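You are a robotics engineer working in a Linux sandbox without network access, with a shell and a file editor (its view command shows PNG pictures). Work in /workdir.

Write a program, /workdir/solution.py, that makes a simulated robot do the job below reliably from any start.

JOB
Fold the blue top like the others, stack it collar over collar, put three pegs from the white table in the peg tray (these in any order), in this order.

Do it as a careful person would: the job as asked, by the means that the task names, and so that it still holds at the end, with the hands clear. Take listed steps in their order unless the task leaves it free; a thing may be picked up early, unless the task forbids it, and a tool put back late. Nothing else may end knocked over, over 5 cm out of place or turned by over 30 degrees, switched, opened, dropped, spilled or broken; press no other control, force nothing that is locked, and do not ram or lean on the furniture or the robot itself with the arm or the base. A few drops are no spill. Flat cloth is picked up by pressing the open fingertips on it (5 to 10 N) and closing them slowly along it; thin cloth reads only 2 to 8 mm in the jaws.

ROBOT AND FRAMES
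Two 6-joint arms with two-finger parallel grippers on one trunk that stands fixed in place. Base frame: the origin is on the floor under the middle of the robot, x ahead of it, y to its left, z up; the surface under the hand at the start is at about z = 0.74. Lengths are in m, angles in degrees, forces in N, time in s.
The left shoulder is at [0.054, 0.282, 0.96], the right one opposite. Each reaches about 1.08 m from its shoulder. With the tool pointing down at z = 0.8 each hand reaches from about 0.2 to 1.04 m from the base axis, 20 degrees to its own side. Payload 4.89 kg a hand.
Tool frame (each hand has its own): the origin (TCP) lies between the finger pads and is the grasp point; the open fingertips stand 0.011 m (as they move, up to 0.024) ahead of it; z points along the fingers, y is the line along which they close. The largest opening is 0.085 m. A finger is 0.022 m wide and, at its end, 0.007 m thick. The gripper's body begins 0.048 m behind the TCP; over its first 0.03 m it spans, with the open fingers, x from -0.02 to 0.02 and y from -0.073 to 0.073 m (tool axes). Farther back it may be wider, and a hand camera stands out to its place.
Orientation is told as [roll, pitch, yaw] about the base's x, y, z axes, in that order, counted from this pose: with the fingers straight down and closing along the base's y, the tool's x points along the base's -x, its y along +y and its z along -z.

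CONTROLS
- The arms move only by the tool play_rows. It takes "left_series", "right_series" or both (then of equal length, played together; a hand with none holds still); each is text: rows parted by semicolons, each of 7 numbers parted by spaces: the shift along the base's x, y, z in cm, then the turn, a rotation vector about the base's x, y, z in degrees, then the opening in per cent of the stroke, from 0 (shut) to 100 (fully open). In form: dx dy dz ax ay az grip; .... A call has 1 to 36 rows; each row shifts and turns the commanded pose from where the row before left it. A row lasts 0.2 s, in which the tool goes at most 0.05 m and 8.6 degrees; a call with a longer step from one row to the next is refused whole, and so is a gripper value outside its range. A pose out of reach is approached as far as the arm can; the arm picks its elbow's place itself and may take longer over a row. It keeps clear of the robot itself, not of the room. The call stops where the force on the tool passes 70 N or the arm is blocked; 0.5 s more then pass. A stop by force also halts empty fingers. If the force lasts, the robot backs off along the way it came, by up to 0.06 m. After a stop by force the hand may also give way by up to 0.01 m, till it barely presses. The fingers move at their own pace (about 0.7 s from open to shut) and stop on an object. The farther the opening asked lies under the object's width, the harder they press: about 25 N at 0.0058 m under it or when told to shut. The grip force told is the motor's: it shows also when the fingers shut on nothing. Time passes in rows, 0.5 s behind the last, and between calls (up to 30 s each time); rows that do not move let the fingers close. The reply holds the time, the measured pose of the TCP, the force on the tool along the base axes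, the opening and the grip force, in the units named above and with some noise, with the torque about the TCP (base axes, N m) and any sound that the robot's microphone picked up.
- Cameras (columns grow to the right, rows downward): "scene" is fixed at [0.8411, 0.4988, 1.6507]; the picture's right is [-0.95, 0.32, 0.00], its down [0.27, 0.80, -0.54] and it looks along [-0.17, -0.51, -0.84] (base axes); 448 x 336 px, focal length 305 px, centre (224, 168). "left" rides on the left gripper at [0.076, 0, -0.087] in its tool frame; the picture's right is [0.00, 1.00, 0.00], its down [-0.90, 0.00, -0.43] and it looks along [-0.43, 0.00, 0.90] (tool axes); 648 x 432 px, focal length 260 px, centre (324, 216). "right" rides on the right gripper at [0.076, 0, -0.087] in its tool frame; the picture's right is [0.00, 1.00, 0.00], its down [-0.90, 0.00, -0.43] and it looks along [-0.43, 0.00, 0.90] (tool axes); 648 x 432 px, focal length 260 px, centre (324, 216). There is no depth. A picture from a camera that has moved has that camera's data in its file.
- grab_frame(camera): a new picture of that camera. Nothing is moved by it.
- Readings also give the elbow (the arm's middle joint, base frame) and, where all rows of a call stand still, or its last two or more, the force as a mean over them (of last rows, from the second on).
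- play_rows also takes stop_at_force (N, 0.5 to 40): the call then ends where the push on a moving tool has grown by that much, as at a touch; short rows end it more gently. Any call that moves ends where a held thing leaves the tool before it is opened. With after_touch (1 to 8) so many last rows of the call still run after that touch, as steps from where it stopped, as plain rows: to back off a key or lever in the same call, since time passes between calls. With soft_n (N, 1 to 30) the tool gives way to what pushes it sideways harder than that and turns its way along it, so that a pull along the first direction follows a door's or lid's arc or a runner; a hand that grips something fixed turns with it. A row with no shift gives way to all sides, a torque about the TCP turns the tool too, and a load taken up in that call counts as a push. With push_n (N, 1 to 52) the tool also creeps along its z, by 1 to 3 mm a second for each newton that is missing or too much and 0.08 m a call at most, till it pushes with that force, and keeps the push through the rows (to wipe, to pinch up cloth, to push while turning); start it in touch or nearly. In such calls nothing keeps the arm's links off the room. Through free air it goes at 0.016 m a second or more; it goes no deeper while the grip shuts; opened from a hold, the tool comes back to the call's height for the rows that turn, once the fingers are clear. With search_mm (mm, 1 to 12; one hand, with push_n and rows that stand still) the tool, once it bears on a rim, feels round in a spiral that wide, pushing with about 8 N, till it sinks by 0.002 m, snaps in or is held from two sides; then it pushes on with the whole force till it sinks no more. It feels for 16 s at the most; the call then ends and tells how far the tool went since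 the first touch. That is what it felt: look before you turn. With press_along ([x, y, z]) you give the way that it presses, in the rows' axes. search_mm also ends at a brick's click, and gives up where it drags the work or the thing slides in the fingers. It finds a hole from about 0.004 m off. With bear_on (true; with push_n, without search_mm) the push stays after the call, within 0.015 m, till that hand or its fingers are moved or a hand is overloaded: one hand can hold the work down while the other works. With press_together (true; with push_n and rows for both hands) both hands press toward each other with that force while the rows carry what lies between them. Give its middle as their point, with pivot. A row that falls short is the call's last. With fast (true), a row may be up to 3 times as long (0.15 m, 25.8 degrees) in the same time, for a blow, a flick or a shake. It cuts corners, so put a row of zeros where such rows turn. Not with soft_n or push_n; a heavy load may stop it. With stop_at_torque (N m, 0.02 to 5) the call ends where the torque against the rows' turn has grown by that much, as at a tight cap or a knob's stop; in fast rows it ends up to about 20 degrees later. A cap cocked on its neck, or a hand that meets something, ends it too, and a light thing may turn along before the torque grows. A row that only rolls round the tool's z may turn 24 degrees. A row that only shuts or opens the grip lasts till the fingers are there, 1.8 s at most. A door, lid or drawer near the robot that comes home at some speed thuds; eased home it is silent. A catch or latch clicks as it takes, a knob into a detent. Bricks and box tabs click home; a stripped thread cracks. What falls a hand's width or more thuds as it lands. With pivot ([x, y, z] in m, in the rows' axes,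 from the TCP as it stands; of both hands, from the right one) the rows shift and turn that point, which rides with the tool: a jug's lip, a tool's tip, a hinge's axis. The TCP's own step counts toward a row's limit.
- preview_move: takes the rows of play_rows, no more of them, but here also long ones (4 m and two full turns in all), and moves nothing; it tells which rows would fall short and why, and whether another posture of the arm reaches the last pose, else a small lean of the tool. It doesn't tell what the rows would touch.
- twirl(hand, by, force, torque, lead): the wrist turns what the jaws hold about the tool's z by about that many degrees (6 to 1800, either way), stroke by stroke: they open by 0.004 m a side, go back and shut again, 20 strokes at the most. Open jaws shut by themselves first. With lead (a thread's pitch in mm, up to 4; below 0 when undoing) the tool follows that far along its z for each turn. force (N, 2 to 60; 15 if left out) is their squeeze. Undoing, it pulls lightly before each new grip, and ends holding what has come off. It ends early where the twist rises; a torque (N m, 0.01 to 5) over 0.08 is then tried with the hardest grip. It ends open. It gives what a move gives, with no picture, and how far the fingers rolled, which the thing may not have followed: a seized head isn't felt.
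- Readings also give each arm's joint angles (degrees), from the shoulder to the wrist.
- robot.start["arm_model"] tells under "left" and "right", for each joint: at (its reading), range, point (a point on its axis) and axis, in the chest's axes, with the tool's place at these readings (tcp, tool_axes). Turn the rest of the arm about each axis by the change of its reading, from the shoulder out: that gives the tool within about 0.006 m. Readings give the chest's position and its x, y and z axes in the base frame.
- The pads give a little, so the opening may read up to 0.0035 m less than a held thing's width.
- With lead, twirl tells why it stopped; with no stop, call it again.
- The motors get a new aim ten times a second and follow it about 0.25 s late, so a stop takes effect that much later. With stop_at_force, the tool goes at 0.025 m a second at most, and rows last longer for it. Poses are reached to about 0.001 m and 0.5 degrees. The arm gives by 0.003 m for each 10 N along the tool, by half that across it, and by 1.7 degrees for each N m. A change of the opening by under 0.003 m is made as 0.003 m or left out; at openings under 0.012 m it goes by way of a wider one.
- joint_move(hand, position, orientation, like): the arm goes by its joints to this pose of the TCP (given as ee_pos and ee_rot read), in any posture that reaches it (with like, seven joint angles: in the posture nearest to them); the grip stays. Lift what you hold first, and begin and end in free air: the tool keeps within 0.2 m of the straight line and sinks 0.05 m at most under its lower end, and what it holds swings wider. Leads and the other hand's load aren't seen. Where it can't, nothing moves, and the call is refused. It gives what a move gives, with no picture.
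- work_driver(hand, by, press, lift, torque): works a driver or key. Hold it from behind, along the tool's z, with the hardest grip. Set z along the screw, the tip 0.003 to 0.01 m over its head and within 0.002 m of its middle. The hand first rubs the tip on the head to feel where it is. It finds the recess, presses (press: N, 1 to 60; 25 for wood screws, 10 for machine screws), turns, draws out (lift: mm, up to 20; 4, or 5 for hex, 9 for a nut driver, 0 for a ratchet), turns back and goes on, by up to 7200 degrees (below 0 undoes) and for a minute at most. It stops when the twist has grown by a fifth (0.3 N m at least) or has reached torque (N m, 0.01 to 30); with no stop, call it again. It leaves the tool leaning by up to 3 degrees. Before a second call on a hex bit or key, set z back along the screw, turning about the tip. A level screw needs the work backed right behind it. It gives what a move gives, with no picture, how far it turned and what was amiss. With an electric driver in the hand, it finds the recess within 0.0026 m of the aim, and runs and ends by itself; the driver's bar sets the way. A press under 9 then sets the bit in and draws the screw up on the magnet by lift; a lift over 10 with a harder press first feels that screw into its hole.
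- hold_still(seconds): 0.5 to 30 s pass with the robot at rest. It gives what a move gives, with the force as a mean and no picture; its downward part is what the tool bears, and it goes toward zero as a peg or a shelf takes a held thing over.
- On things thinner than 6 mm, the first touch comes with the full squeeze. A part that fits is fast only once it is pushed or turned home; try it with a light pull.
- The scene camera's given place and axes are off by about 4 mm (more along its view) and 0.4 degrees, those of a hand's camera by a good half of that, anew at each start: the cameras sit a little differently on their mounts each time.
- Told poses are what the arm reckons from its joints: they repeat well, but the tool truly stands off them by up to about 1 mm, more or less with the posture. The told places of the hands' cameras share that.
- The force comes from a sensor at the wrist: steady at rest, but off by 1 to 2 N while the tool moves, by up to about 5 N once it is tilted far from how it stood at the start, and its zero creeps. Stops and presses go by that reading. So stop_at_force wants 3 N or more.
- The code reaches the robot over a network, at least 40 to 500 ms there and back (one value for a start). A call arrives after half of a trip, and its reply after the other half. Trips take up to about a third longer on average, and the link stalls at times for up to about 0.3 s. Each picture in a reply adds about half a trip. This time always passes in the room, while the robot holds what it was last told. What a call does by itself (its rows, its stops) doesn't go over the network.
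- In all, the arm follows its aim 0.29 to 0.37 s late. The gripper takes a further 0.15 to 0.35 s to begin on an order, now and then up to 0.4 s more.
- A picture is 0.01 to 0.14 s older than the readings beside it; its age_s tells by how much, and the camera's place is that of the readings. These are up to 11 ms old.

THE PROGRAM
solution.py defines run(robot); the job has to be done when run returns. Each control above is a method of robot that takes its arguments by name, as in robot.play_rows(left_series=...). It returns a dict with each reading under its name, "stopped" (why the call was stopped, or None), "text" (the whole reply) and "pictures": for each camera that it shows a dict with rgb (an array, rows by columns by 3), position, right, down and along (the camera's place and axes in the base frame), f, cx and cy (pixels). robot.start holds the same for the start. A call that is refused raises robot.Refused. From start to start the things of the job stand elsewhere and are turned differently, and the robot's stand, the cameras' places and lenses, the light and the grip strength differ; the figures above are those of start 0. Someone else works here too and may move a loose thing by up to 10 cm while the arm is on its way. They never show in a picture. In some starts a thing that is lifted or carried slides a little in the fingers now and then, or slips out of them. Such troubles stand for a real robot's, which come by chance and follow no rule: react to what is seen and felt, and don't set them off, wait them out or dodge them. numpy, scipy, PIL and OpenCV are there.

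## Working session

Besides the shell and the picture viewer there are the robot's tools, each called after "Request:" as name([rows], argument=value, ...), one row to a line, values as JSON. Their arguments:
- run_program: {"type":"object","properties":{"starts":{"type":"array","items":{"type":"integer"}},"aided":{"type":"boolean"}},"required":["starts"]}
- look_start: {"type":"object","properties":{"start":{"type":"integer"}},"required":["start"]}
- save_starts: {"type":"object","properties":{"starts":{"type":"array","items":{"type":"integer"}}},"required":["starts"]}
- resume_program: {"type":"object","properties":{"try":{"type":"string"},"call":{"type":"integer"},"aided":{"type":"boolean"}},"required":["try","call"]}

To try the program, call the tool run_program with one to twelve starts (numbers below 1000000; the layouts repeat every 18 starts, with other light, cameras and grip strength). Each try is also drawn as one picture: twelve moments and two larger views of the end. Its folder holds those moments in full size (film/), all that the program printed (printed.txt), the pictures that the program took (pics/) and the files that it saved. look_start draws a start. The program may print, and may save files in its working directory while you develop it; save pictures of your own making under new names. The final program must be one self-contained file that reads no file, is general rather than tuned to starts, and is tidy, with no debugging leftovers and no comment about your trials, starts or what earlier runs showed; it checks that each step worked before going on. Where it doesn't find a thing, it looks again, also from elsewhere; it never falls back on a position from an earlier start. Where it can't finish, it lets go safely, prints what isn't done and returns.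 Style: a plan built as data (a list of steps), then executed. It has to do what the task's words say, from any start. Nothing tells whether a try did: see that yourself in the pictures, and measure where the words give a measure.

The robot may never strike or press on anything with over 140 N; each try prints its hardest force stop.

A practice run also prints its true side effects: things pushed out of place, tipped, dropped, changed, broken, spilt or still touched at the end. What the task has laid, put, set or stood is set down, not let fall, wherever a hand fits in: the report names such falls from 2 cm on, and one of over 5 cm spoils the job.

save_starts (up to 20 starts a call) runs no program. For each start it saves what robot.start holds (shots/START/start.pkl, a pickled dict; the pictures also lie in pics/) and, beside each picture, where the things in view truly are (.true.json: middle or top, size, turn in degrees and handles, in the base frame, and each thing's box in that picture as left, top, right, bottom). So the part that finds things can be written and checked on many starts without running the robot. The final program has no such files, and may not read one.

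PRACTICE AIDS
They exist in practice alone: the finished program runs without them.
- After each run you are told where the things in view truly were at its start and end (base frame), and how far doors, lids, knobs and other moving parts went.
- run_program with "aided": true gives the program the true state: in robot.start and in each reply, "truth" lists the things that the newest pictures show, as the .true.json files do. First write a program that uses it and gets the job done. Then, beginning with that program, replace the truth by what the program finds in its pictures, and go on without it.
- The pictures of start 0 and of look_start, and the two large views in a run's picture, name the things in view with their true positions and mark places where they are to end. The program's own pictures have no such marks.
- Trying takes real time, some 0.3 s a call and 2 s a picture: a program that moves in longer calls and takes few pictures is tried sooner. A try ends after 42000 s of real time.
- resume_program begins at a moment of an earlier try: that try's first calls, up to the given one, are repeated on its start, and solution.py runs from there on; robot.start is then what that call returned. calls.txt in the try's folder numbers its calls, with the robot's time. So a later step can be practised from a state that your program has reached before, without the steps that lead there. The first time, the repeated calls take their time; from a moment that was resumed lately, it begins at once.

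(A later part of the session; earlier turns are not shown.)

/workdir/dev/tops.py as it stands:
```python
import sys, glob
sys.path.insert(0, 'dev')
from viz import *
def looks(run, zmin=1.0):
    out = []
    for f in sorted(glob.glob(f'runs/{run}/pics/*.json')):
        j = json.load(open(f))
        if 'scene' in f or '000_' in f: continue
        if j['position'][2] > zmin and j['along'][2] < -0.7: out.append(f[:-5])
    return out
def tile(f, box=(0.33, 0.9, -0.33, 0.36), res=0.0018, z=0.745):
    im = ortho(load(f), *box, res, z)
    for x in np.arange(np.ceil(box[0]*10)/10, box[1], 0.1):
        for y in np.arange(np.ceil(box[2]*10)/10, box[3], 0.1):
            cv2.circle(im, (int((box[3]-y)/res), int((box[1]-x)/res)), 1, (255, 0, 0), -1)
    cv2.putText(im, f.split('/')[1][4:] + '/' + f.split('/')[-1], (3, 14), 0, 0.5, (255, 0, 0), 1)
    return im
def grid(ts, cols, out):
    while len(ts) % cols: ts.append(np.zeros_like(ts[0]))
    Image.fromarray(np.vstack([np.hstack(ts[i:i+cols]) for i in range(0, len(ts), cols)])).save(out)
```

```bash
cd /workdir; sed -n 1,330p src/d_job.py
```

```text
# ---------------------------------------------------------------- handling

class Failed(Exception):
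    """A step could not be carried through."""


@dataclass
class Spot:
    """A place to pinch on the edge of the cloth."""
    edge: object
    inward: object
    yaw: float              # of the two yaws that fit, the one nearer to this is taken
    lean: object = (0, 0)


class Peg(Frame):
    """A peg and the height of what it lies on."""

    def __init__(self, frame, ground):
        super().__init__(frame.origin, frame.turn)
        self.ground = ground


class Box(Frame):
    """The basket or the tray; once it has been slid away, home is where it belongs."""

    def __init__(self, frame, size, rim, hand, find):
        super().__init__(frame.origin, frame.turn)
        self.size, self.rim, self.hand, self.find, self.home = size, rim, hand, find, None

    def move_to(self, frame):
        super().__init__(frame.origin, frame.turn)

    def see(self, pictures):
        """Takes its place from the pictures. Returns whether it shows in them."""
        frame = self.find(pictures)
        if frame:
            self.move_to(frame)
        return frame is not None


def abreast(frame, a, z, apart, yaws=None, lean=None):
    """Waypoints for both hands, side by side across the frame's first axis."""
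    return {h: To(pulled_in(h, frame.at(a, SIDE[h] * apart / 2), z, -frame.u), z, yaws and yaws[h], lean) for h in HANDS}


def together(*stages):
    return {h: [stage[h] for stage in stages] for h in stages[0]}


def release(xy, z, way, gap=0.018):
    """Waypoints that open the jaws a little and comb the held edge flat along way."""
    return [To(xy + way * 0.002, z, jaws=gap, rows=2), To(xy + way * 0.005, rows=2),
            To(xy + way * 0.04, z + 0.004, rows=3), To(z=z + 0.07)]


class Worker:
    """Looking, pinching and carrying at the table."""

    def __init__(self, robot):
        self.arms = Arms(robot)
        self.edge, self.end = 0.2, 0.65     # near edge and left end of the table: the tightest until they are seen

    def go(self, ways, **options):
        stopped = self.arms.move(ways, **options)
        if stopped:
            raise Failed(stopped)

    def holds(self, hand):
        asked = self.arms.aim[hand][6]
        return asked < 0.012 and self.arms.width(hand) > 1.2 * asked + 0.0008

    def carry(self, ways, hands=None):
        """Moves and makes sure that the hands still hold what they held."""
        self.go(ways)
        for hand in hands or ways:
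            if not self.holds(hand):
                raise Failed('the %s hand lost its hold' % hand)

    def rise(self, hand):
        return To(z=max(self.arms.z(hand), 0.9))

    def aside(self, hand, y):
        """Waypoint for an idle hand while the other one works as far across as y."""
        side = SIDE[hand]
        y = min(side * max(side * y + 0.42, 0.3), self.end - 0.15)
        return To([np.clip(self.arms.xy(hand)[0], 0.48, 0.7), y], 1.08, -45 * side, (0, 0), STROKE)

    def peer(self, hand, point, z, also=None):
        """Picture from above point (or as near to it as the upright hand gets), the other hand out of the way."""
        xy = np.array([point[0], min(point[1], self.end - 0.15)])
        back = direction(heading(hand, xy))
        while span(hand, [*xy, z], (0, 0)) > EASY_SPAN:
            xy = xy - 0.01 * back
        across = min([point[1], (point if also is None else also)[1]], key=lambda y: SIDE[hand] * y)
        self.go({hand: [self.rise(hand), To(xy, z, angle(back), (0, 0), STROKE)],
                 other(hand): [self.rise(other(hand)), self.aside(other(hand), across)]})
        return self.arms.picture(hand)

    def look_for(self, hand, point, z, see):
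        """What see(pictures) makes out from above point; it looks again from other places if that is nothing."""
        for shift, up in (((0, 0), 0), ((0, 0.1), 0.1), ((-0.05, -0.1), 0.1), ((0.1, 0), 0.15)):
            found = see([self.peer(hand, point + shift, z + up)])
            if found:
                return found
        raise Failed('it is not to be seen near (%.2f, %.2f)' % tuple(point))

    def overlook(self, frame, a, apart=0.38, first=None):
        """Pictures from both hands, on either side of a point of the frame's axis."""
        over = abreast(frame, a, 1.13, apart, {h: frame.turn - 90 * SIDE[h] for h in HANDS}, (0, 0))
        ways = {h: list((first or {}).get(h, [self.rise(h)])) for h in HANDS}
        for h in HANDS:
            over[h].jaws = STROKE
            ways[h] += [To()] * (max(map(len, ways.values())) - len(ways[h]))
        self.go({h: ways[h] + [over[h]] for h in HANDS})
        return [self.arms.picture(h) for h in HANDS]

    def cloth(self, pictures, z=TABLE + 0.005):
        top = Shape(pictures, blue, z, GRID[..., 0] > self.edge - 0.12)
        if top.area < 0.008:
            raise Failed('the blue top is not in view')
        return top

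    def pinch(self, spots, opening=0.036, level=TABLE):
        """Presses the open fingertips on the cloth's edge and shuts them along it. Returns the points now held."""
        held = {}
        for attempt in range(3):
            press, shut = {}, {}
            for hand, spot in spots.items():
                inward = unit(spot.inward)
                line, lean = flat_grip(hand, spot.edge + inward * (opening - 0.008), level + 0.01, inward, np.asarray(spot.lean, float))
                tilt = math.radians(np.linalg.norm(lean))
                middle = spot.edge + inward * (max(0.012, (opening / 2 - 0.008) * (line @ inward)) + 0.006 * attempt)
                middle[0] = max(middle[0], self.edge + 0.012 + abs(line[0]) * opening / 2)
                held[hand] = middle + line * opening / 2 * (1 if line @ inward > 0.5 else 0.5)
                lead = unit(lean) * 0.008 if tilt > 0.1 else 0
                z = level + 0.011 * math.sin(tilt) - 0.0007 * attempt
                low = z - (TIP - fingertip_lead(opening)) * math.cos(tilt) - 0.0003
                press[hand] = [To(middle + lead, low + 0.07, jaw_yaw(line, spot.yaw), lean, opening), To(z=low + 0.012, rigid=True),
                               *(To(z=low + above, rigid=True) for above in (0.004, 0.001, 0))]
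                shut[hand] = [To(held[hand] + lead, z + 0.0002, jaws=0, rows=5, rigid=True),
                              To(z=z + 0.0017, rows=3, rigid=True), To(z=z + 0.014, rows=2, rigid=True)]
            if self.arms.move({h: press[h] + shut[h] for h in spots}):
                level += 0.001
                self.go({h: [To(z=self.arms.z(h) + 0.003, jaws=opening, rows=3), To(z=level + 0.07)] for h in spots})
            spots = {h: spot for h, spot in spots.items() if not self.holds(h)}
            if not spots:
                return held
        raise Failed('the cloth does not come up in the fingers')

    def stretch(self, apart):
        """Draws the hands apart until they are that far apart or the cloth between them is taut. Returns their distance."""
        left, right = self.arms.xy('left'), self.arms.xy('right')
        if np.linalg.norm(left - right) > apart - 0.012:
            return apart
        ends = {h: (left + right) / 2 + unit(left - right) * SIDE[h] * apart / 2 for h in HANDS}
        taut = self.arms.move({h: [To(ends[h])] for h in HANDS}, stop_at_force=4)
        return np.linalg.norm(self.arms.xy('left') - self.arms.xy('right')) - 0.008 if taut else apart

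    def slide(self, box, goal):
        """Slides an open box by one of its walls to goal(), which is asked for once the box has been looked at."""
        hand, target = box.hand, None
        for _ in range(4):
            self.look_for(hand, box.origin, box.rim + 1.3 * box.size[1], box.see)
            target = target or goal()
            turn = wrap(target.turn - box.turn, 180)
            if np.linalg.norm(box.origin - target.origin) < 0.02 and abs(turn) < 8:
                return
            wall = (0.004 - box.size[1] / 2) * np.sign(box.v[1])
            yaw = jaw_yaw(box.v, heading(hand, box.origin))
            self.go({hand: [To(box.at(0, wall), box.rim + 0.06, yaw, jaws=0.05), To(z=box.rim - 0.005)]})
            self.go({hand: [To(z=box.rim - 0.02)]}, stop_at_force=5)
            self.go({hand: [To(z=box.rim - 0.0199, jaws=0, rows=4)]})
            way = []
            if self.holds(hand):
                box.home = box.home or Frame(box.origin, box.turn)
                box.move_to(Frame(target.origin, box.turn + turn))
                way = [To(box.at(0, wall), box.rim - 0.019, yaw + turn, step=0.025)]
            self.go({hand: way + [To(z=box.rim - 0.0189, jaws=0.03, rows=3), To(z=box.rim + 0.1)]})
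        raise Failed('the thing does not slide to its place')

    def let_go(self, over):
        """Sets down whatever the hands hold, opens them and lifts them clear."""
        arms = self.arms
        holding = [h for h in HANDS if self.holds(h)]
        if holding:
            places = np.array([arms.xy(h) for h in holding])
            if max(arms.z(h) for h in holding) > 0.86:
                shift = over - places.mean(0)
                arms.move({h: [self.rise(h), To(arms.xy(h) + shift, 0.83, lean=(0, 0))] if h in holding
                           else [self.rise(h), self.aside(h, over[1])] for h in HANDS})
            arms.move({h: [To(z=TABLE + 0.008)] for h in holding}, stop_at_force=4)
        arms.move({h: [To(jaws=max(arms.aim[h][6], 0.04), rows=3), To(z=max(arms.z(h), 0.95), lean=(0, 0))] for h in HANDS})


# ---------------------------------------------------------------- the steps

FOLD_LINE = 0.103       # distance of the side folds from the middle of the top
SLEEVE_GRIP = 'top'
DRAG_HEIGHT = 0.88
FOLD_LEAN = 25
LEAN_APART = 12
SHOULDER_OPENING = 0.048
SURVEY_POSES = [((0.42, 0.42), (0.42, -0.25), 1.25, 0), ((0.58, 0.42), (0.58, -0.3), 1.15, 90),
                ((0.55, 0.35), (0.55, -0.15), 1.15, -60), ((0.6, 0.2), (0.6, -0.55), 1.15, 0)]


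class Job(Worker):
    """Each step raises Failed where it cannot go on, and returns a complaint where its result is not good."""

    def __init__(self, robot):
        super().__init__(robot)
        self.table = self.pile = self.tray = self.basket = None
        self.line = self.place = self.busy = self.tray_spot = None
        self.top = self.frame = self.size = self.corner = None
        self.in_basket, self.stacked, self.pegs_in = True, False, 0

    # -- the table

    def survey(self):
        pictures = []
        for left, right, z, yaw in SURVEY_POSES:
            self.go({'left': [To(left, z, -yaw, (0, 0), STROKE)], 'right': [To(right, z, yaw, (0, 0), STROKE)]})
            pictures += [self.arms.picture(h) for h in HANDS]
            if len(pictures) < 4:
                continue
            heap = Shape(pictures, blue, TABLE + 0.04)
            if heap.area < 0.01:
                continue
            self.edge, self.end = find_table(pictures, heap.points.mean(0) - np.outer([0, 0.6], Y))
            self.table = Frame([self.edge, self.end] + TABLE_SIZE * [0.5, -0.5], 0)
            within = footprint(self.table, TABLE_SIZE + 0.04)
            self.pile, tray = find_pile(pictures, within, rough=True), find_tray(pictures, within, rough=True)
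            if self.pile and tray:
                self.tray = Box(tray, TRAY_SIZE, TRAY_RIM, 'right', lambda seen: find_tray(seen, within))
                self.basket = Box(Frame(heap.points.mean(0), 0), BASKET_SIZE, BASKET_RIM, 'left', lambda seen: find_basket(seen, self.basket.origin))
                self.see_pile()
                if not self.tray.see(pictures):
                    self.look_for('right', tray.origin, 1.0, self.tray.see)
                return self.share_out_table()
        raise Failed('the top, the pile or the tray is not to be seen')

    def share_out_table(self):
        """Chooses where to spread and fold the top, and a place for the tray if it stands in the way."""
        pile, tray = footprint(self.pile, FOLDED_SIZE + 0.015), footprint(self.tray, TRAY_SIZE)
        folded = rectangle(FOLDED_SIZE).T
        for tray_stays in (True, False):
            taken = pile | tray if tray_stays else pile
            self.place, self.line = folding_place(self.edge, self.pile, taken), spreading_place(self.edge, taken)
            lane = swept(self.pile.at(*folded), self.pile.at(*folded) + 0.2 * self.pile.v, self.place.at(folded[0] + 0.33, folded[1]))
            self.busy = (pile | lane | cells_of(self.place.at(*WHOLE.T)) | cells_of(self.line.at(WHOLE[:, 0] - 0.1, WHOLE[:, 1]))
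                         | (GRID[..., 1] > self.line.origin[1] - 0.2))
            if not (lane & tray).any():
                break
        if not tray_stays:
            from_pile = clearance(pile)
            passable = np.all([sample(from_pile, self.tray.origin + (GRID - self.tray.origin) * t) > 0.075 for t in np.arange(0.3, 1, 0.1)], axis=0)
            self.tray_spot = nearest_cell((clearance(self.busy) > 0.08) & footprint(self.table, TABLE_SIZE - 0.12) & passable
                                          & (distance('right', GRID) < 0.92), self.tray.origin)

    def loose_pegs(self, pictures):
        """The pegs that are not in the tray, each with the height of what it lies on."""
        from_pile, top = self.pile.outside(GRID, FOLDED_SIZE), PILE_TOP + 0.02 * self.stacked
        on_table = footprint(self.table, TABLE_SIZE - 0.02) & ~footprint(self.tray, TRAY_SIZE + 0.01) & (from_pile > 0.015)
        return ([Peg(peg, TABLE) for peg in find_pegs(pictures, TABLE, on_table)]
                + [Peg(peg, top) for peg in find_pegs(pictures, top, from_pile < -0.022, least=0.7)])

    def scan_for_pegs(self, wanted):
        """Looks over the table, from further places while fewer loose pegs than wanted show."""
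        pictures = []
        for shift, apart in ((0.05, 0.6), (0.4, 0.45), (-0.15, 0.45)):
            y = min(self.pile.origin[1] + shift, self.end - 0.45)
            pictures += self.overlook(Frame((np.clip(self.edge + 0.2, 0.48, 0.75), max(y, -0.3)), 0), 0, apart)
            self.tray.see(pictures)
            pegs = self.loose_pegs(pictures)
            if len(pegs) >= wanted:
                break
        return pegs

    def take_peg(self, peg, destination):
        """Picks up the peg with the hand that reaches both it and the destination best. Returns that hand."""
        hand = min(HANDS, key=lambda h: max(0.86, *distance(h, [peg.origin, destination])) + 0.001 * SIDE[h])
        pegs = self.loose_pegs([self.peer(hand, peg.origin, peg.ground + 0.19, destination)])
        if not pegs:
            raise Failed('the peg is no longer where it was')
        peg = min(pegs, key=lambda p: np.linalg.norm(p.origin - peg.origin))
        self.go({hand: [To(peg.origin, peg.ground + 0.06, jaw_yaw(peg.v, heading(hand, peg.origin)), jaws=0.045),
                        To(z=peg.ground + 0.0045), To(z=peg.ground + 0.005, jaws=0.008, rows=4)]})
        if self.arms.width(hand) < 0.012:
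            self.go({hand: [To(jaws=0.045, rows=2), To(z=0.9)]})
            raise Failed('the fingers missed the peg')
        return hand

    def set_peg_down(self, hand, xy, yaw, z):
        width = self.arms.width(hand)
        self.go({hand: [To(xy, max(self.arms.z(hand), 0.83), yaw), To(z=z + 0.022)]})
        if self.arms.width(hand) < 0.012:
            raise Failed('the peg slipped out of the fingers')
        self.arms.move({hand: [To(z=z)]}, stop_at_force=4)
        self.go({hand: [To(jaws=width + 0.006, z=self.arms.z(hand) + 0.0001, rows=3), To(z=0.86)]})

    def park_pegs(self):
        """Moves the pegs that lie where the top is to be folded; they go into the tray only after the stacking."""
        for _ in range(6):
            pegs = self.scan_for_pegs(PEGS)
            corners = self.tray.at(*rectangle(TRAY_SIZE).T)
            tray = swept(corners, corners + (0 if self.tray_spot is None else self.tray_spot - self.tray.origin))
            free = clearance(self.busy if self.tray_spot is None else self.busy | tray)
            in_the_way = [p for p in pegs if sample(free, p.at(np.array([-0.038, 0, 0.038]), 0)).min() < 0.03]
            if not in_the_way:
                return None
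            for peg in in_the_way:
                taken = self.busy | tray
                for neighbour in pegs:
                    taken = taken | footprint(neighbour, (0.076, 0.022))
                spot = nearest_cell((clearance(taken) > 0.075) & footprint(self.table, TABLE_SIZE - 0.11)
                                    & (distance('right', GRID) < 0.86) & (GRID[..., 0] > 0.36), (peg.origin + self.tray.origin) / 2)
                if spot is None:
                    raise Failed('there is no room to put a peg aside')
                hand = self.take_peg(peg, spot)
                self.carry({hand: [To(z=0.83)]})
                self.set_peg_down(hand, spot, self.arms.yaw(hand), TABLE + 0.0055)
                peg.origin = spot
        raise Failed('pegs stay in the way')

    def make_room(self):
        """Slides the basket, and the tray if need be, out of the way."""
        def clear_of_top():
```

```bash
cd /workdir; sed -n 330,661p src/d_job.py; cat dev/harness.py dev/r1.py; cat dev/st.py; cat dev/sumlog.sh
```

```text
        def clear_of_top():
            needed = max(self.line.origin[1] + 0.28, self.place.at(*WHOLE.T)[:, 1].max() + 0.02)
            if self.basket.at(*rectangle(BASKET_SIZE - 0.02).T)[:, 1].min() > needed:
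                return Frame(self.basket.origin, self.basket.turn)
            y = np.clip(needed + BASKET_SIZE[1] / 2, self.basket.origin[1], self.end - BASKET_SIZE[1] / 2 + 0.01)
            return Frame((self.basket.origin[0], y), 0)

        if self.tray_spot is not None:
            self.slide(self.tray, lambda: Frame(self.tray_spot, self.tray.turn))
        self.slide(self.basket, clear_of_top)

    def put_back(self):
        for box in (self.basket, self.tray):
            if box.home:
                self.slide(box, lambda: box.home)
                box.home = None

    def fill_tray(self):
        slots = np.array([0.026, -0.026, 0.0])
        for _ in range(2 * PEGS):
            pegs = self.scan_for_pegs(PEGS - self.pegs_in)
            if not pegs:
                return None if self.pegs_in >= PEGS else 'only %d pegs were found' % self.pegs_in
            for peg in sorted(pegs, key=lambda p: np.linalg.norm(p.origin - self.tray.origin)):
                hand = self.take_peg(peg, self.tray.origin)
                self.carry({hand: [To(z=0.83), To(self.tray.origin, 0.95, heading(hand, self.tray.origin))]})
                picture = self.arms.picture(hand)
                self.tray.see([picture])
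                level, _ = colour_map([picture], orange, TABLE + 0.015)
                filled = [(sample(level, self.tray.at(*np.mgrid[s - 0.01:s + 0.011:CELL, -0.03:0.03:CELL])) > 0.4).mean() for s in slots]
                slot = np.argmin(np.maximum(filled, 0.15))
                self.go({hand: [To(z=0.83)]})
                self.set_peg_down(hand, self.tray.at(slots[slot], 0), jaw_yaw(self.tray.u, self.arms.yaw(hand)),
                                  TABLE + (0.011 if slots[slot] else 0.017))
                self.pegs_in += 1
        raise Failed('pegs stay outside the tray')

    def withdraw(self):
        self.go({h: [self.rise(h), To([0.48, 0.3 * SIDE[h]], 1.08, 0, (0, 0), STROKE)] for h in HANDS})

    # -- spreading the top

    def lane(self):
        """x and y of the middle of the line along which the hanging top is laid out."""
        return max(self.edge + 0.19, 0.5), self.line.origin[1]

    def take_corner(self):
        """The left hand lets the top hang and lays it down; the right hand takes the end that hung lowest."""
        arms, (x, y) = self.arms, self.lane()
        if self.in_basket:
            picture = self.peer('left', self.basket.origin, 1.1, (x, y - 0.08))
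            heap = self.cloth([picture], TABLE + 0.04)
            self.in_basket = self.basket.outside(heap.points.mean(0), BASKET_SIZE) < 0
        if self.in_basket:
            basket = self.basket
            basket.see([picture])
            xy = basket.origin if heap.inside(basket.origin)[0] > 0.04 else heap.points.mean(0)
            self.go({'left': [To(xy, 0.86, wrap(basket.turn, 180), jaws=0.06)], 'right': [To([x, y - 0.38], 1.02, 90)]})
            lift = [To(z=TABLE + 0.026), To(xy + Y * 0.004, TABLE + 0.027, jaws=0, rows=3), To(z=TABLE + 0.03, rows=4), To(xy - Y * 0.05, 1.076)]
            lay = [To([x, y - 0.08], 1.056, 0), To([x, y - 0.06], 0.996), To([x, y + 0.18], 0.836)]
        else:
            top = self.cloth(self.overlook(self.line, 0.2))
            corner = top.extreme(Y - X) if self.corner is None else top.rim[np.linalg.norm(top.rim - self.corner, axis=1).argmin()]
            self.corner = None
            self.go({'right': [To([x, min(corner[1], y - 0.08) - 0.38], 1.02, 90)]})
            self.pinch({'left': Spot(corner, top.inward(corner), heading('left', corner))})
            lift = [To(z=0.85), To([x, y - 0.1], 1.1), To([x, y - 0.18], 1.31, 0, direction(heading('left', [x, y - 0.18])) * 40)]
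            lay = [To(rows=2), To([x, y - 0.16], 1.27), To([x, y + 0.24], 0.82, lean=(0, 0))]
        self.carry({'left': lift + lay, 'right': [To()] * (len(lift) + 2) + [To([x, y - 0.08], 1.05)]}, ['left'])
        self.in_basket = False
        top, hand = self.cloth([arms.picture('right')]), arms.xy('left')
        rim = top.rim[top.rim[:, 1] < hand[1] - 0.05]
        if len(rim) == 0:
            raise Failed('the top did not trail out')
        end = rim[np.linalg.norm(rim - hand, axis=1).argmax()]
        end = top.extreme(end - hand, end)
        inward = unit(top.inward(end) + unit(hand - end))
        self.pinch({'right': Spot(end, inward, angle(inward) - 90)})

    def take_opposite_corner(self):
        """The right hand lets the top hang from its corner; the left hand takes the sleeve that hangs lowest."""
        arms, (x, y) = self.arms, self.lane()
        high = pulled_in('right', np.array([x, y + 0.15]), 1.34, -Y)
        for twist in (-35, -75):
            self.carry({'right': [To(z=arms.z('right') + 0.04), To(high - Y * 0.12, 0.98),
                                  To(high, 1.31, twist, direction(heading('right', high)) * 50), To(rows=2),
                                  To(high - Y * 0.01, 1.25), To(high - Y * 0.35, 0.976, lean=(0, 0))],
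                        'left': [To(jaws=0.06, rows=3), To([x - 0.05, min(y + 0.42, self.end - 0.15)], 1.02, -90), To(jaws=STROKE),
                                 To(), To(), To(high)]}, ['right'])
            top = self.cloth([arms.picture('left')])
            end = top.extreme(Y)
            tip = top.extreme([-1, 0.5], end, 0.17)
            flank = top.rim[(top.rim[:, 1] < tip[1]) & (top.rim[:, 1] > tip[1] - 0.17) & (top.rim[:, 0] < end[0] + 0.05)]
            hull = cv2.convexHull(top.rim.astype('f4'))
            armpit = max((cv2.pointPolygonTest(hull, tuple(map(float, p)), True) for p in flank), default=0)
            if armpit > 0.014:
                break
        inward = top.inward(tip)
        self.pinch({'left': Spot(tip, inward, angle(inward) + 90)})

    def take_sleeves(self):
        """Lays the top down by its diagonal, which shows the other sleeve, and takes that with the right hand."""
        arms = self.arms
        line = Frame((min(self.line.origin[0], 0.58), self.line.origin[1]), 0)
        level = {h: 0 for h in HANDS}
        self.carry(together(abreast(line, 0.34, 1.116, 0.44), abreast(line, 0.41, 1.076, 0.46, level),
                            abreast(line, 0.07, 0.806, 0.456, lean=(0, 0)), abreast(line, 0, 0.756, 0.456)))
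        self.go({'right': release(arms.xy('right'), 0.756, -X) + [To(line.at(0.21, -0.06), 1.13, 90, jaws=STROKE)]})
        top = self.cloth([arms.picture('right')])
        frame, share = top.fit(half(1, FLANK), range(180, 270, 8))
        tip = top.extreme(frame.v, frame.at(*CUFF_TOP), 0.06)
        apart = np.linalg.norm(tip - arms.xy('left'))
        if share < 0.5 or not 0.38 < apart < 0.56:
            self.corner = top.extreme(X)
            raise Failed('the second sleeve does not show')
        self.pinch({'right': Spot(tip, -frame.v, angle(-frame.v) - 90)})

    def lay_by_sleeves(self):
        """Lets the top hang from its sleeves and lays it down, the hem away from the robot."""
        arms, line = self.arms, self.line
        apart = min(np.linalg.norm(arms.xy('left') - arms.xy('right')) - 0.004, 0.475)
        level = {h: 0 for h in HANDS}
        self.carry(together({h: To(z=0.8) for h in HANDS}, abreast(line, 0.25, 1.1, apart - 0.01, level, (15, 0)),
                            abreast(line, 0.42, 1.17, apart, lean=(25, 0)), abreast(line, 0.42, 1.14, apart),
                            abreast(line, 0.09, 0.84, apart, lean=(0, 0)), abreast(line, 0, 0.757, apart)))
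        self.top = self.cloth(self.overlook(line, 0.17, first={h: release(arms.xy(h), 0.757, -X) for h in HANDS}))
        self.frame = line
        if len(self.top.marks) > 100:
            self.corner = self.top.extreme(-Y)
            raise Failed('the top lies face up')

    def lay_by_hem(self):
        """Lets the top hang from the corners of its hem and lays it out flat, face down, on the folding place."""
        arms, top, was, place = self.arms, self.top, self.frame, self.place
        yaws = {h: place.turn - 45 * SIDE[h] for h in HANDS}
        far = top.rim[top.rim @ was.u > (top.rim @ was.u).max() - 0.13]
        spots = {}
        for h in HANDS:
            out = was.u + 0.75 * SIDE[h] * was.v
            corner = top.extreme(out, far[np.argmax(far @ out)], 0.02)
            spots[h] = Spot(corner, top.inward(corner), yaws[h])
        if np.linalg.norm(spots['left'].edge - spots['right'].edge) < 0.2:
            raise Failed('the hem is bunched')
        self.pinch(spots)
        self.carry({h: [To(arms.xy(h) - 0.04 * was.u, 0.86)] for h in HANDS})
        apart = self.stretch(0.296)
        self.carry(together(abreast(place, 0.2, 1.04, apart, yaws, (0, 0)), abreast(place, 0.01, 1.25, apart),
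                            abreast(place, -0.005, 1.22, apart), abreast(place, 0.04, 1.16, apart),
                            abreast(place, 0.409, 0.83, apart), abreast(place, 0.458, 0.757, apart)))
        ways = {h: unit(place.u + SIDE[h] * place.v) for h in HANDS}
        combs = {h: release(arms.xy(h), 0.757, ways[h] if reaches(h, arms.xy(h) + 0.04 * ways[h], 0.76) else SIDE[h] * place.v) for h in HANDS}
        self.top = self.cloth(self.overlook(place, 0.22, first=combs))
        self.frame, share = self.top.fit(WHOLE, place.turn + np.arange(-18, 19, 6))
        if share < 0.65 or self.top.area < 0.15:
            return 'the top does not lie flat'
        return None

    # -- folding

    def fold_in(self, hand, held):
        """Waypoints that carry the held edge over the fold line of its side, and waypoints that let it go."""
        frame, side = self.frame, SIDE[hand]
        a, b = frame.local(held)
        flap = abs(b) - FOLD_LINE
        start, way = self.arms.xy(hand), -side * frame.v
        z = TABLE + 0.022 + 0.03 * flap
        end = pulled_in(hand, frame.at(a, side * (FOLD_LINE - flap + 0.008)), z, -frame.u)
        lean = -way * FOLD_LEAN if reaches(hand, end + way * 0.16, z) else 0 * way
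        arc = [To(start + (end - start) * along, z + flap * up, lean=lean * tilt, step=0.035)
               for along, up, tilt in ((0.15, 0.35, 0.2), (0.5, 0.62, 0.6), (0.85, 0.35, 0.9), (1, 0, 1))]
        comb = way if reaches(hand, end + way * 0.04, z) else unit(way - frame.u)
        return arc, release(end, z, comb, 0.016)

    def fold_sides(self, spots, apart=None):
        """Pinches both sides of the top at once and folds them in, one after the other."""
        frame = self.frame
        held = self.pinch(spots, 0.038)
        if apart:
            held = {h: frame.at(apart[0], SIDE[h] * apart[1] / 2) for h in HANDS}
            self.carry({h: [To(z=0.775), To(held[h], 0.775, frame.turn, (0, 0))] for h in HANDS})
        arc, comb = self.fold_in('right', held['right'])
        self.carry({'right': arc, 'left': [To(lean=-frame.v * 12), To(lean=-frame.v * 26)]})
        self.go({'right': comb + [To(frame.at(frame.local(held['right'])[0], -0.42), 0.95, lean=(0, 0))]})
        arc, comb = self.fold_in('left', held['left'])
        self.carry({'left': arc})
        self.top = self.cloth(self.overlook(frame, 0.24, first={'left': comb}))

    def fold_sleeves(self):
        top, frame = self.top, self.frame
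        spots = {}
        for h in HANDS:
            out = SIDE[h] * frame.v
            if SLEEVE_GRIP == 'top':
                tip = top.extreme(out, frame.at(CUFF_TOP[0], SIDE[h] * CUFF_TOP[1]), 0.1)
            else:
                tip = top.rim[np.linalg.norm(top.rim - frame.at(0.165, SIDE[h] * 0.241), axis=1).argmin()]
            spots[h] = Spot(tip, unit(top.inward(tip) - out), frame.turn)
        self.fold_sides(spots, (0.135, 0.478) if SLEEVE_GRIP == 'top' else None)
        if np.abs(frame.local(self.top.rim)[:, 1]).max() > 0.21:
            return 'a sleeve still sticks out'
        return None

    def fold_hems(self):
        top, frame = self.top, self.frame
        local = frame.local(top.rim)
        spots = {}
        for h in HANDS:
            side = SIDE[h]
            a = frame.local(top.extreme(frame.u + side * frame.v, frame.at(HEM[0], side * HEM[1]), 0.07))[0] - 0.02
            while a > 0.36 and not reaches(h, frame.at(a, side * 0.06), TABLE + 0.022):
                a -= 0.005
            b = side * np.max(side * local[np.abs(local[:, 0] - a) < 0.008, 1])
            spots[h] = Spot(frame.at(a, b), -side * frame.v, frame.turn)
        self.fold_sides(spots)
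        _, size = self.top.box(frame.u)
        if abs(size[1] - FOLDED_SIZE[1]) > 0.03:
            return 'the folded sides make it %.3f m wide' % size[1]
        return None

    def fold_in_half(self):
        """Takes the strip by its shoulders and lays them on the hem."""
        arms = self.arms
        strip, _ = self.top.box(self.frame.u)
        local = strip.local(self.top.rim)
        strip = Frame(strip.at((local[:, 0].min() + local[:, 0].max()) / 2, 0), strip.turn)
        local, spots = strip.local(self.top.rim), {}
        for h in HANDS:
            b = SIDE[h] * 0.08
            a = np.min(local[np.abs(local[:, 1] - b) < 0.008, 0], initial=0)
            spots[h] = Spot(strip.at(a, b), strip.u, strip.turn - 90 * SIDE[h], -SIDE[h] * strip.v * LEAN_APART)
        held = self.pinch(spots, SHOULDER_OPENING)
        z = TABLE + 0.038
        ends = {h: strip.at(-0.012 - strip.local(held[h])[0], SIDE[h] * 0.08) for h in HANDS}
        back = max(np.linalg.norm(pulled_in(h, ends[h] + 0.05 * strip.u, z, -strip.u) - ends[h] - 0.05 * strip.u) for h in HANDS)
        ways = {}
        for h in HANDS:
            start, end = arms.xy(h) - back * strip.u, ends[h] - back * strip.u
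            yaw, lean = jaw_yaw(strip.u, arms.yaw(h)), spots[h].lean
            ways[h] = [To(start, arms.z(h) + 0.01)] + [To(start + (end - start) * along, height, yaw, lean) for along, height in
                                                       ((0.12, 0.845), (0.35, 0.905), (0.6, 0.91), (0.87, 0.84), (1, z))]
        self.carry(ways)
        combs = {h: release(arms.xy(h), z, strip.u, 0.024) for h in HANDS}
        return self.measure(self.overlook(strip, 0.11 - back, first=combs), strip.u)

    def measure(self, pictures, along, z=TABLE + 0.015):
        """Finds the folded top. Returns what is wrong with its size or shape."""
        self.top = self.cloth(pictures, z)
        self.frame, self.size = self.top.box(along)
        if np.abs(self.size - FOLDED_SIZE + 0.007).max() > 0.022 or self.top.area < 0.85 * self.size.prod():
            return 'the folded top measures %.3f by %.3f m' % tuple(self.size)
        return None

    # -- stacking

    def see_pile(self):
        self.pile = self.look_for('right', self.pile.origin, 1.08, lambda seen: find_pile(seen, footprint(self.table, TABLE_SIZE)))

    def pull_onto_pile(self):
        """Draws the folded top onto the pile by the middle of its side."""
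        arms, bundle = self.arms, self.frame
        self.see_pile()
        pile, local = self.pile, bundle.local(self.top.rim)
        edge = bundle.at(0, local[np.abs(local[:, 0]) < 0.015, 1].min())
        hand = min(HANDS, key=lambda h: distance(h, [edge, pile.at(0, -0.12)]).max() + 0.05 * SIDE[h])
        self.go({other(hand): [self.aside(other(hand), edge[1] if hand == 'right' else pile.at(0, -0.15)[1])], hand: [To(edge, 0.95, bundle.turn)]})
        held = self.pinch({hand: Spot(edge, bundle.v, bundle.turn)}, 0.05)[hand]
        a, b = bundle.local(held)
        yaw, z = arms.yaw(hand) + pile.turn - bundle.turn, PILE_TOP + 0.025
        self.carry({hand: [To(held - bundle.v * 0.03, 0.86), To(pile.at(a, 0.16), DRAG_HEIGHT, yaw, (0, 0)), To(pile.at(a, 0.02)),
                           To(pile.at(a, b + 0.02), z + 0.03, step=0.03), To(pile.at(a, b), z, rows=2)]})
        self.go({hand: release(arms.xy(hand), z, -pile.v, 0.035)})
        self.stacked = True
        return self.measure([self.peer('right', pile.origin, 1.08)], pile.u, PILE_TOP + 0.015)


# ---------------------------------------------------------------- the plan

@dataclass(frozen=True)
class Step:
    name: str
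    action: object
    tries: int = 3
    back_to: object = None      # the action to take up again after a failure (by default this step's own)
    tidying: bool = False       # done even when an earlier step has been given up


PLAN = [
    Step('find the things on the table', Job.survey),
    Step('put pegs that are in the way aside', Job.park_pegs, tries=6),
    Step('slide the basket out of the way', Job.make_room),
    Step('take the top by a corner', Job.take_corner),
    Step('take the opposite corner', Job.take_opposite_corner, back_to=Job.take_corner),
    Step('take both sleeves', Job.take_sleeves, back_to=Job.take_corner),
    Step('lay the top face down', Job.lay_by_sleeves, back_to=Job.take_corner),
    Step('lay the top out flat', Job.lay_by_hem, back_to=Job.take_corner),
    Step('fold the sleeves in', Job.fold_sleeves, back_to=Job.take_corner),
    Step('fold the sides in', Job.fold_hems, back_to=Job.take_corner),
    Step('fold the top in half', Job.fold_in_half, back_to=Job.take_corner),
    Step('stack the top on the pile', Job.pull_onto_pile, back_to=Job.take_corner),
    Step('put the basket back', Job.put_back, tidying=True),
    Step('put the pegs in the tray', Job.fill_tray, tries=6, tidying=True),
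    Step('take the hands away', Job.withdraw, tidying=True),
]


def run(robot):
    job = Job(robot)
    actions = [step.action for step in PLAN]
    tried, open_points = Counter(), {}
    index, given_up = 0, False
    while index < len(PLAN):
        step = PLAN[index]
        index += 1
        if given_up and (not step.tidying or job.tray is None):
            open_points[step.name] = 'not begun'
            continue
        failed = False
        try:
            complaint = step.action(job)
        except Failed as failure:
            complaint, failed = str(failure), True
            job.let_go(job.line.at(0.2, 0) if job.line else np.array([0.6, 0.0]))
        open_points[step.name] = complaint
        if complaint:
            tried[step] += 1
            if tried[step] < step.tries:
                index = actions.index(step.back_to or step.action)
            else:
                given_up = given_up or failed
    for name, complaint in open_points.items():
        if complaint:
            print('Not done: %s (%s)' % (name, complaint))


# ================================================================ development harness
import time, traceback
PILES = [(.88,-.52),(.72,-.38),(.55,.03),(.57,-.22),(.65,.03),(.95,-.20),(.49,.03),(.52,-.09),(.62,-.14),(.57,-.10),(.59,.05),(.89,-.30),(.72,-.06),(.69,.01),(.97,-.25),(.63,.03),(.74,-.25),(.95,-.20)]
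BASKETS = [(.90,.33),(.55,.42),(.52,.72),(.48,.48),(.59,.79),(.74,.41),(.55,.64),(.50,.69),(.56,.58),(.71,.57),(.55,.68),(.81,.39),(.62,.74),(.67,.69),(.98,.38),(.52,.88),(.61,.43),(.83,.54)]
DEV = {'log': None, 'step': '', 't0': 0, 'n': 0, 'calls': 0}
def say(*a): print(*a, file=DEV['log'], flush=True)
def r3(v): return np.round(np.asarray(v, float), 3).tolist()
def fr(f): return None if f is None else (r3(f.origin), round(float(f.turn), 1))
_move, _picture, _cloth = Arms.move, Arms.picture, Worker.cloth
def move(self, ways, **kw):
    st = _move(self, ways, **kw); r = self.reading
    say('   mv t=%.1f wall=%.0f' % (r['t'], time.time() - DEV['t0']), *['| %s %s F%s w%.4f' % (h[0], r3(self.aim[h][:3]) + np.round(self.aim[h][3:6]).tolist(), r[h+'_force'], self.width(h)) for h in ways], ('STOP ' + st[:260]) if st else '')
    return st
def picture(self, camera):
    p = _picture(self, camera); DEV['n'] += 1
    say('   pic', DEV['n'], camera, DEV['step']); return p
def cloth(self, pictures, z=TABLE + 0.005):
    top = _cloth(self, pictures, z)
    t = [t for t in self.arms.reading.get('truth') or [] if t['name'] == 'blue pyjama top']
    say('   see', DEV['step'], 'n', len(pictures), 'z %.3f area %.3f marks %d whole %s' % (z, top.area, len(top.marks), top.whole()), t and {k: t[0].get(k) for k in ('own_corners', 'neck', 'lies_open', 'top_z')})
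    return top
Arms.move, Arms.picture, Worker.cloth = move, picture, cloth
def layout_of(job):
    return int(np.argmin([np.linalg.norm(job.pile.origin - p) + 0.3 * np.linalg.norm(job.basket.origin - b) for p, b in zip(PILES, BASKETS)]))
def begin(robot):
    DEV.update(log=open('log.txt', 'w'), t0=time.time(), n=0)
    return Job(robot)
def attempt(job, name, action, tries=1):
    """Returns False if it failed for good."""
    for i in range(tries):
        DEV['step'] = name; say('STEP', name)
        try:
            c = action(job)
            say('DONE', name, c or '', fr(job.frame), None if job.size is None else r3(job.size)); return True
        except Failed as f:
            say('FAILED', name, f)
            job.let_go(job.line.at(0.2, 0) if job.line else np.array([0.6, 0.0]))
        except Exception:
            say('Trace', traceback.format_exc()); return False
    return False

VARIANTS = {  # order, grip, fold lean, drag height, shoulder opening
    0: ('s', 'top', 25, 0.88, 0.048), 1: ('h', 'top', 25, 0.84, 0.06), 2: ('s', 'middle', 25, 0.92, 0.048), 3: ('s', 'top', 0, 0.84, 0.06),
    5: ('h', 'top', 0, 0.88, 0.048), 6: ('h', 'middle', 25, 0.86, 0.06), 8: ('s', 'top', 25, 0.86, 0.04), 9: ('s', 'top', 40, 0.92, 0.06),
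    11: ('s', 'middle', 0, 0.84, 0.048), 13: ('h', 'top', 40, 0.88, 0.04), 14: ('s', 'top', 25, 0.86, 0.06), 16: ('h', 'middle', 0, 0.92, 0.048)}
def run(robot):
    global SLEEVE_GRIP, FOLD_LEAN, DRAG_HEIGHT, SHOULDER_OPENING
    job = begin(robot)
    if not attempt(job, 'survey', Job.survey, 2): return
    k = layout_of(job); order, SLEEVE_GRIP, FOLD_LEAN, DRAG_HEIGHT, SHOULDER_OPENING = v = VARIANTS.get(k, VARIANTS[0])
    say('LAYOUT', k, v, 'edge', r3([job.edge, job.end]), 'pile', fr(job.pile), 'tray', fr(job.tray), 'place', fr(job.place), 'line', fr(job.line), 'spot', job.tray_spot)
    attempt(job, 'park_pegs', Job.park_pegs, 4); attempt(job, 'make_room', Job.make_room, 2)
    late = lambda s: time.time() - DEV['t0'] > s
    go = lambda name: not late(9500) and attempt(job, name, getattr(Job, name))
    while not all(go(n) for n in 'take_corner take_opposite_corner take_sleeves lay_by_sleeves lay_by_hem'.split()):
        if late(5000): return
    for n in ('fold_sleeves fold_hems' if order == 's' else 'fold_hems fold_sleeves').split() + ['fold_in_half', 'pull_onto_pile']:
        if not go(n): break
    job.arms.picture('scene') if False else None
import sys,re; sys.path.insert(0,'/workdir/dev'); sys.path.insert(0,'/workdir')
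from tops import *; from picsof import pics
import solution as S
def sees(run):
    """[(step, z, [paths], line)]"""
    P=pics(run); out=[]; n=0
    for l in open(f'runs/{run}/log.txt'):
        if l.startswith('   pic '): n+=1
        if l.startswith('   see '):
            w=l.split(); k=int(w[3]); out.append((w[1],float(w[5]),[p for _,p in P[n-k:n]],l.strip()))
    return out
def view(paths,z,size=(0.62,0.66),res=0.0024,tag='',centre=None):
    Ps=[load(p) for p in paths]
    if centre is None:
        s=S.Shape(Ps,S.blue,z); centre=(s.points.min(0)+s.points.max(0))/2 if s.area else np.array([.6,0])
    box=(centre[0]-size[0]/2,centre[0]-size[0]/2+size[0]-1e-6,centre[1]-size[1]/2,centre[1]-size[1]/2+size[1]-1e-6)
    T=[ortho(p,*box,res,z).astype('f4') for p in Ps]
    T=[t*200/np.percentile(p['rgb'].reshape(-1,3),75,axis=0) for t,p in zip(T,Ps)]
    if len(T)==2: w=T[0].shape[1]//2; im=np.hstack([T[0][:,:w],T[1][:,w:]])
    else: im=T[0]
    im=np.ascontiguousarray(np.clip(im,0,255).astype('u1'))
    for x in np.arange(np.ceil(box[0]*10)/10, box[1], 0.1):
        for y in np.arange(np.ceil(box[2]*10)/10, box[3], 0.1):
            cv2.circle(im, (int((box[3]-y)/res), int((box[1]-x)/res)), 1, (255, 0, 0), -1)
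    cv2.putText(im,tag,(3,12),0,0.42,(255,0,0),1); return im
if __name__=='__main__':
    # st.py run starts steps cols res [size]
    run,starts,steps,cols,res=sys.argv[1],sys.argv[2].split(','),sys.argv[3].split(','),int(sys.argv[4]),float(sys.argv[5]); size=tuple(map(float,sys.argv[6].split(','))) if len(sys.argv)>6 else (0.62,0.66); ts=[]
    for s in starts:
        L=[x for x in sees(f'{run}_start{s}') if any(x[0].startswith(t) for t in steps) and not (x[0]=='take_corner' and x[1]>0.77)][:int(sys.argv[7]) if len(sys.argv)>7 else 99]
        row=[view(p,z,size,res,f'{s} {t}') for t,z,p,_ in L]
        if len(steps)>1:
            while len(row)%cols or not row: row.append(np.zeros((int(np.ceil(size[0]/res-1e-3)),int(np.ceil(size[1]/res-1e-3)),3),'u1'))
        ts+=row
    h,w=ts[0].shape[:2]; grid([cv2.resize(t,(w,h)) for t in ts],cols,'/tmp/a.png')
for d in $(ls -d runs/$1_start* | sort -V); do echo "== $d $(grep -o 'wall=[0-9]*' $d/log.txt | tail -1) $(grep LAYOUT $d/log.txt | cut -c1-${3:-170})"; awk '/^STEP/{s=$2} /STOP/{print "  ",s,$0} /^FAILED/{print} /Trace/{print}' $d/log.txt | sed 's/F\[[^]]*\]//g; s/wall=[0-9]*//; s/\.0,/,/g; s/  */ /g' | grep -v '^FAILED.*\(Stopped\|stopped\|row\)' | cut -c1-${2:-330}; done
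```

```bash
cd /workdir; for s in 0 2 5 11 13 16; do echo == $s; grep -E '^(DONE|FAILED)' runs/014_start$s/log.txt | tail -6 | cut -c1-200; done; python3 dev/st.py 014 2,11,16 lay_by_hem,fold_,pull_ 5 0.0018 0.56,0.56 5; ls runs/014_start16 runs/014_start16/film
```

```text
== 0
DONE lay_by_sleeves  ([0.628, 0.0], 0.0) None
DONE lay_by_hem  ([0.611, 0.004], -2.5) None
DONE fold_sleeves  ([0.611, 0.004], -2.5) None
DONE fold_hems  ([0.611, 0.004], -2.5) None
DONE fold_in_half the folded top measures 0.223 by 0.253 m ([0.966, 0.005], -3.2) [0.223, 0.253]
DONE pull_onto_pile the folded top measures 0.212 by 0.245 m ([0.873, -0.495], -1.0) [0.212, 0.245]
== 2
DONE lay_by_sleeves  ([0.35, 0.418], 0.0) None
DONE lay_by_hem  ([0.322, 0.46], -15.2) None
DONE fold_sleeves  ([0.322, 0.46], -15.2) None
DONE fold_hems  ([0.322, 0.46], -15.2) None
DONE fold_in_half the folded top measures 0.232 by 0.233 m ([0.683, 0.387], -8.7) [0.232, 0.233]
DONE pull_onto_pile  ([0.549, 0.038], 7.6) [0.223, 0.228]
== 5
DONE lay_by_sleeves  ([0.576, 0.12], 0.0) None
DONE lay_by_hem  ([0.563, 0.117], -2.6) None
DONE fold_hems the folded sides make it 0.407 m wide ([0.563, 0.117], -2.6) None
DONE fold_sleeves  ([0.563, 0.117], -2.6) None
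DONE fold_in_half  ([0.91, 0.096], 0.0) [0.224, 0.212]
DONE pull_onto_pile  ([0.93, -0.192], -0.0) [0.216, 0.2]
== 11
DONE lay_by_sleeves  ([0.626, 0.028], 0.0) None
DONE lay_by_hem  ([0.607, 0.091], -4.7) None
DONE fold_sleeves  ([0.607, 0.091], -4.7) None
DONE fold_hems  ([0.607, 0.091], -4.7) None
DONE fold_in_half  ([0.957, 0.093], 0.0) [0.239, 0.218]
DONE pull_onto_pile the folded top measures 0.212 by 0.223 m ([0.887, -0.278], 5.4) [0.212, 0.223]
== 13
DONE lay_by_sleeves  ([0.382, 0.366], 0.0) None
DONE lay_by_hem  ([0.373, 0.424], -14.6) None
DONE fold_hems the folded sides make it 0.380 m wide ([0.373, 0.424], -14.6) None
DONE fold_sleeves  ([0.373, 0.424], -14.6) None
DONE fold_in_half  ([0.667, 0.349], -11.3) [0.217, 0.217]
DONE pull_onto_pile  ([0.693, 0.028], -12.1) [0.216, 0.204]
== 16
DONE lay_by_sleeves  ([0.43, 0.078], 0.0) None
DONE lay_by_hem  ([0.402, 0.114], -1.4) None
DONE fold_hems the folded sides make it 0.393 m wide ([0.402, 0.114], -1.4) None
DONE fold_sleeves  ([0.402, 0.114], -1.4) None
DONE fold_in_half  ([0.776, 0.099], -0.0) [0.233, 0.222]
DONE pull_onto_pile  ([0.734, -0.238], 9.7) [0.224, 0.222]
runs/014_start16:
calls.txt
film
film.png
log.txt
pics
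printed.txt
solution.py

runs/014_start16/film:
00_0s.png
01_18s.png
02_34s.png
03_50s.png
04_65s.png
05_88s.png
06_105s.png
07_130s.png
08_150s.png
09_188s.png
10_216s.png
11_244s.png
```

View /tmp/a.png

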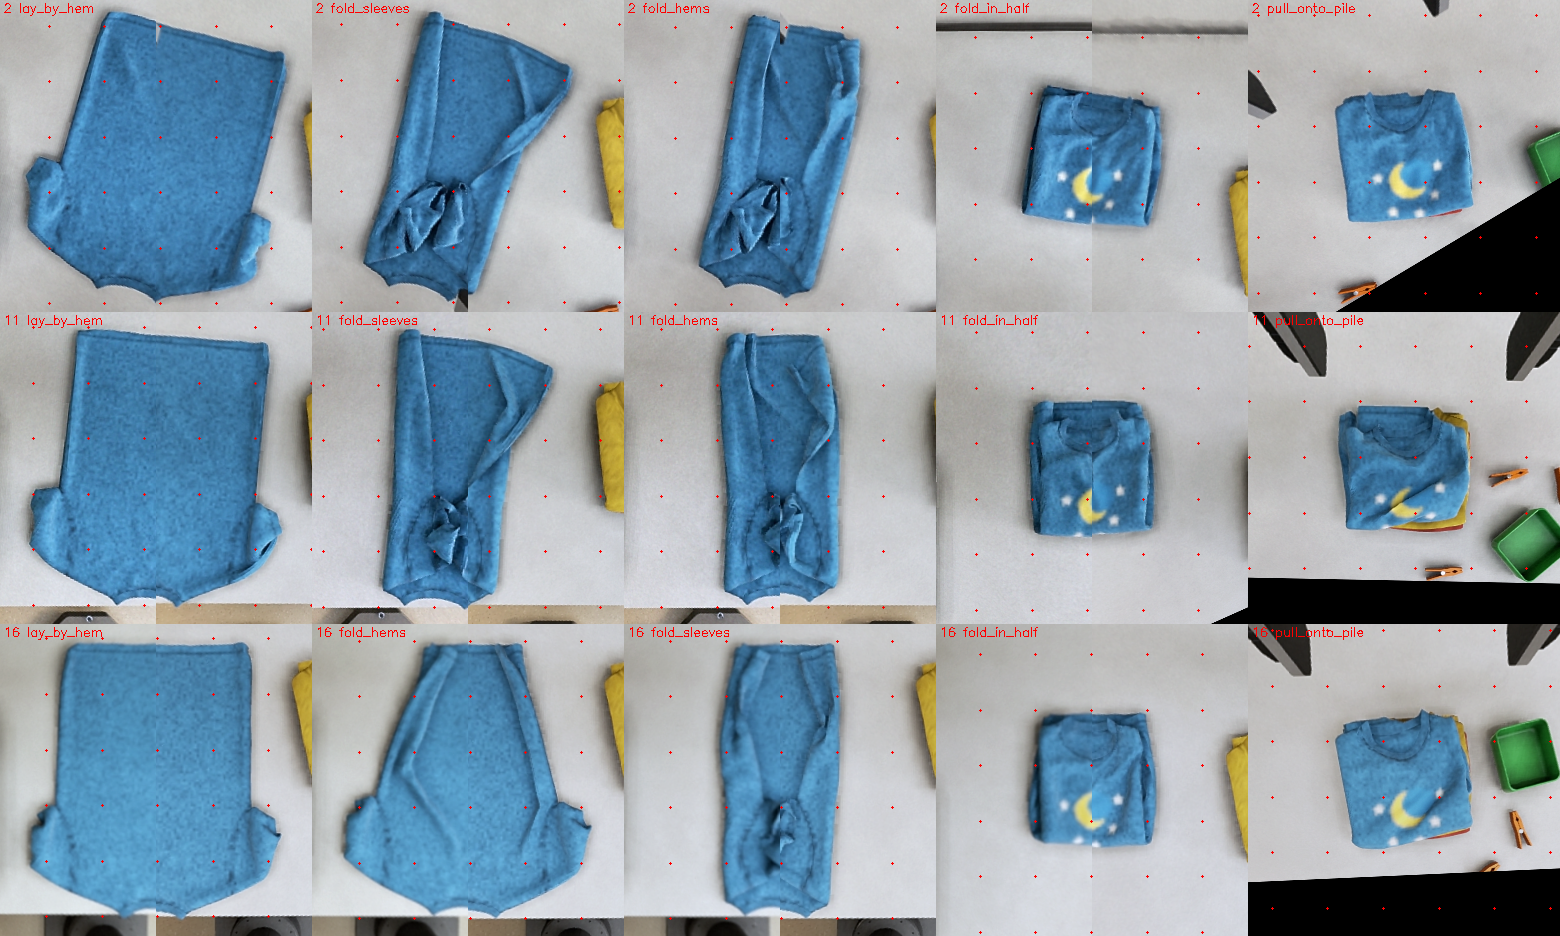

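```bash
cd /workdir; python3 dev/st.py 014 2,16,11,0,5,13 pull_ 3 0.0007 0.36,0.36 5; for s in 2 16 11; do grep 'see pull' runs/014_start$s/log.txt | cut -c1-600; cat runs/014_start$s/printed.txt | cut -c1-1500; done
```

```text
   see pull_onto_pile n 1 z 0.796 area 0.050 marks 284 whole True {'own_corners': [[0.657, 0.111, 0.797], [0.631, -0.002, 0.801], [0.553, -0.016, 0.786], [0.564, 0.079, 0.79]], 'neck': [0.654, 0.047, 0.791], 'lies_open': 0.3, 'top_z': 0.817}
   see pull_onto_pile n 1 z 0.796 area 0.048 marks 281 whole True {'own_corners': [[0.83, -0.137, 0.792], [0.833, -0.269, 0.797], [0.731, -0.27, 0.786], [0.727, -0.188, 0.786]], 'neck': [0.829, -0.218, 0.798], 'lies_open': 0.27, 'top_z': 0.822}
   see pull_onto_pile n 1 z 0.796 area 0.044 marks 255 whole True {'own_corners': [[0.998, -0.173, 0.764], [0.921, -0.302, 0.794], [0.862, -0.287, 0.794], [0.865, -0.196, 0.785]], 'neck': [0.956, -0.278, 0.787], 'lies_open': 0.28, 'top_z': 0.83}
```

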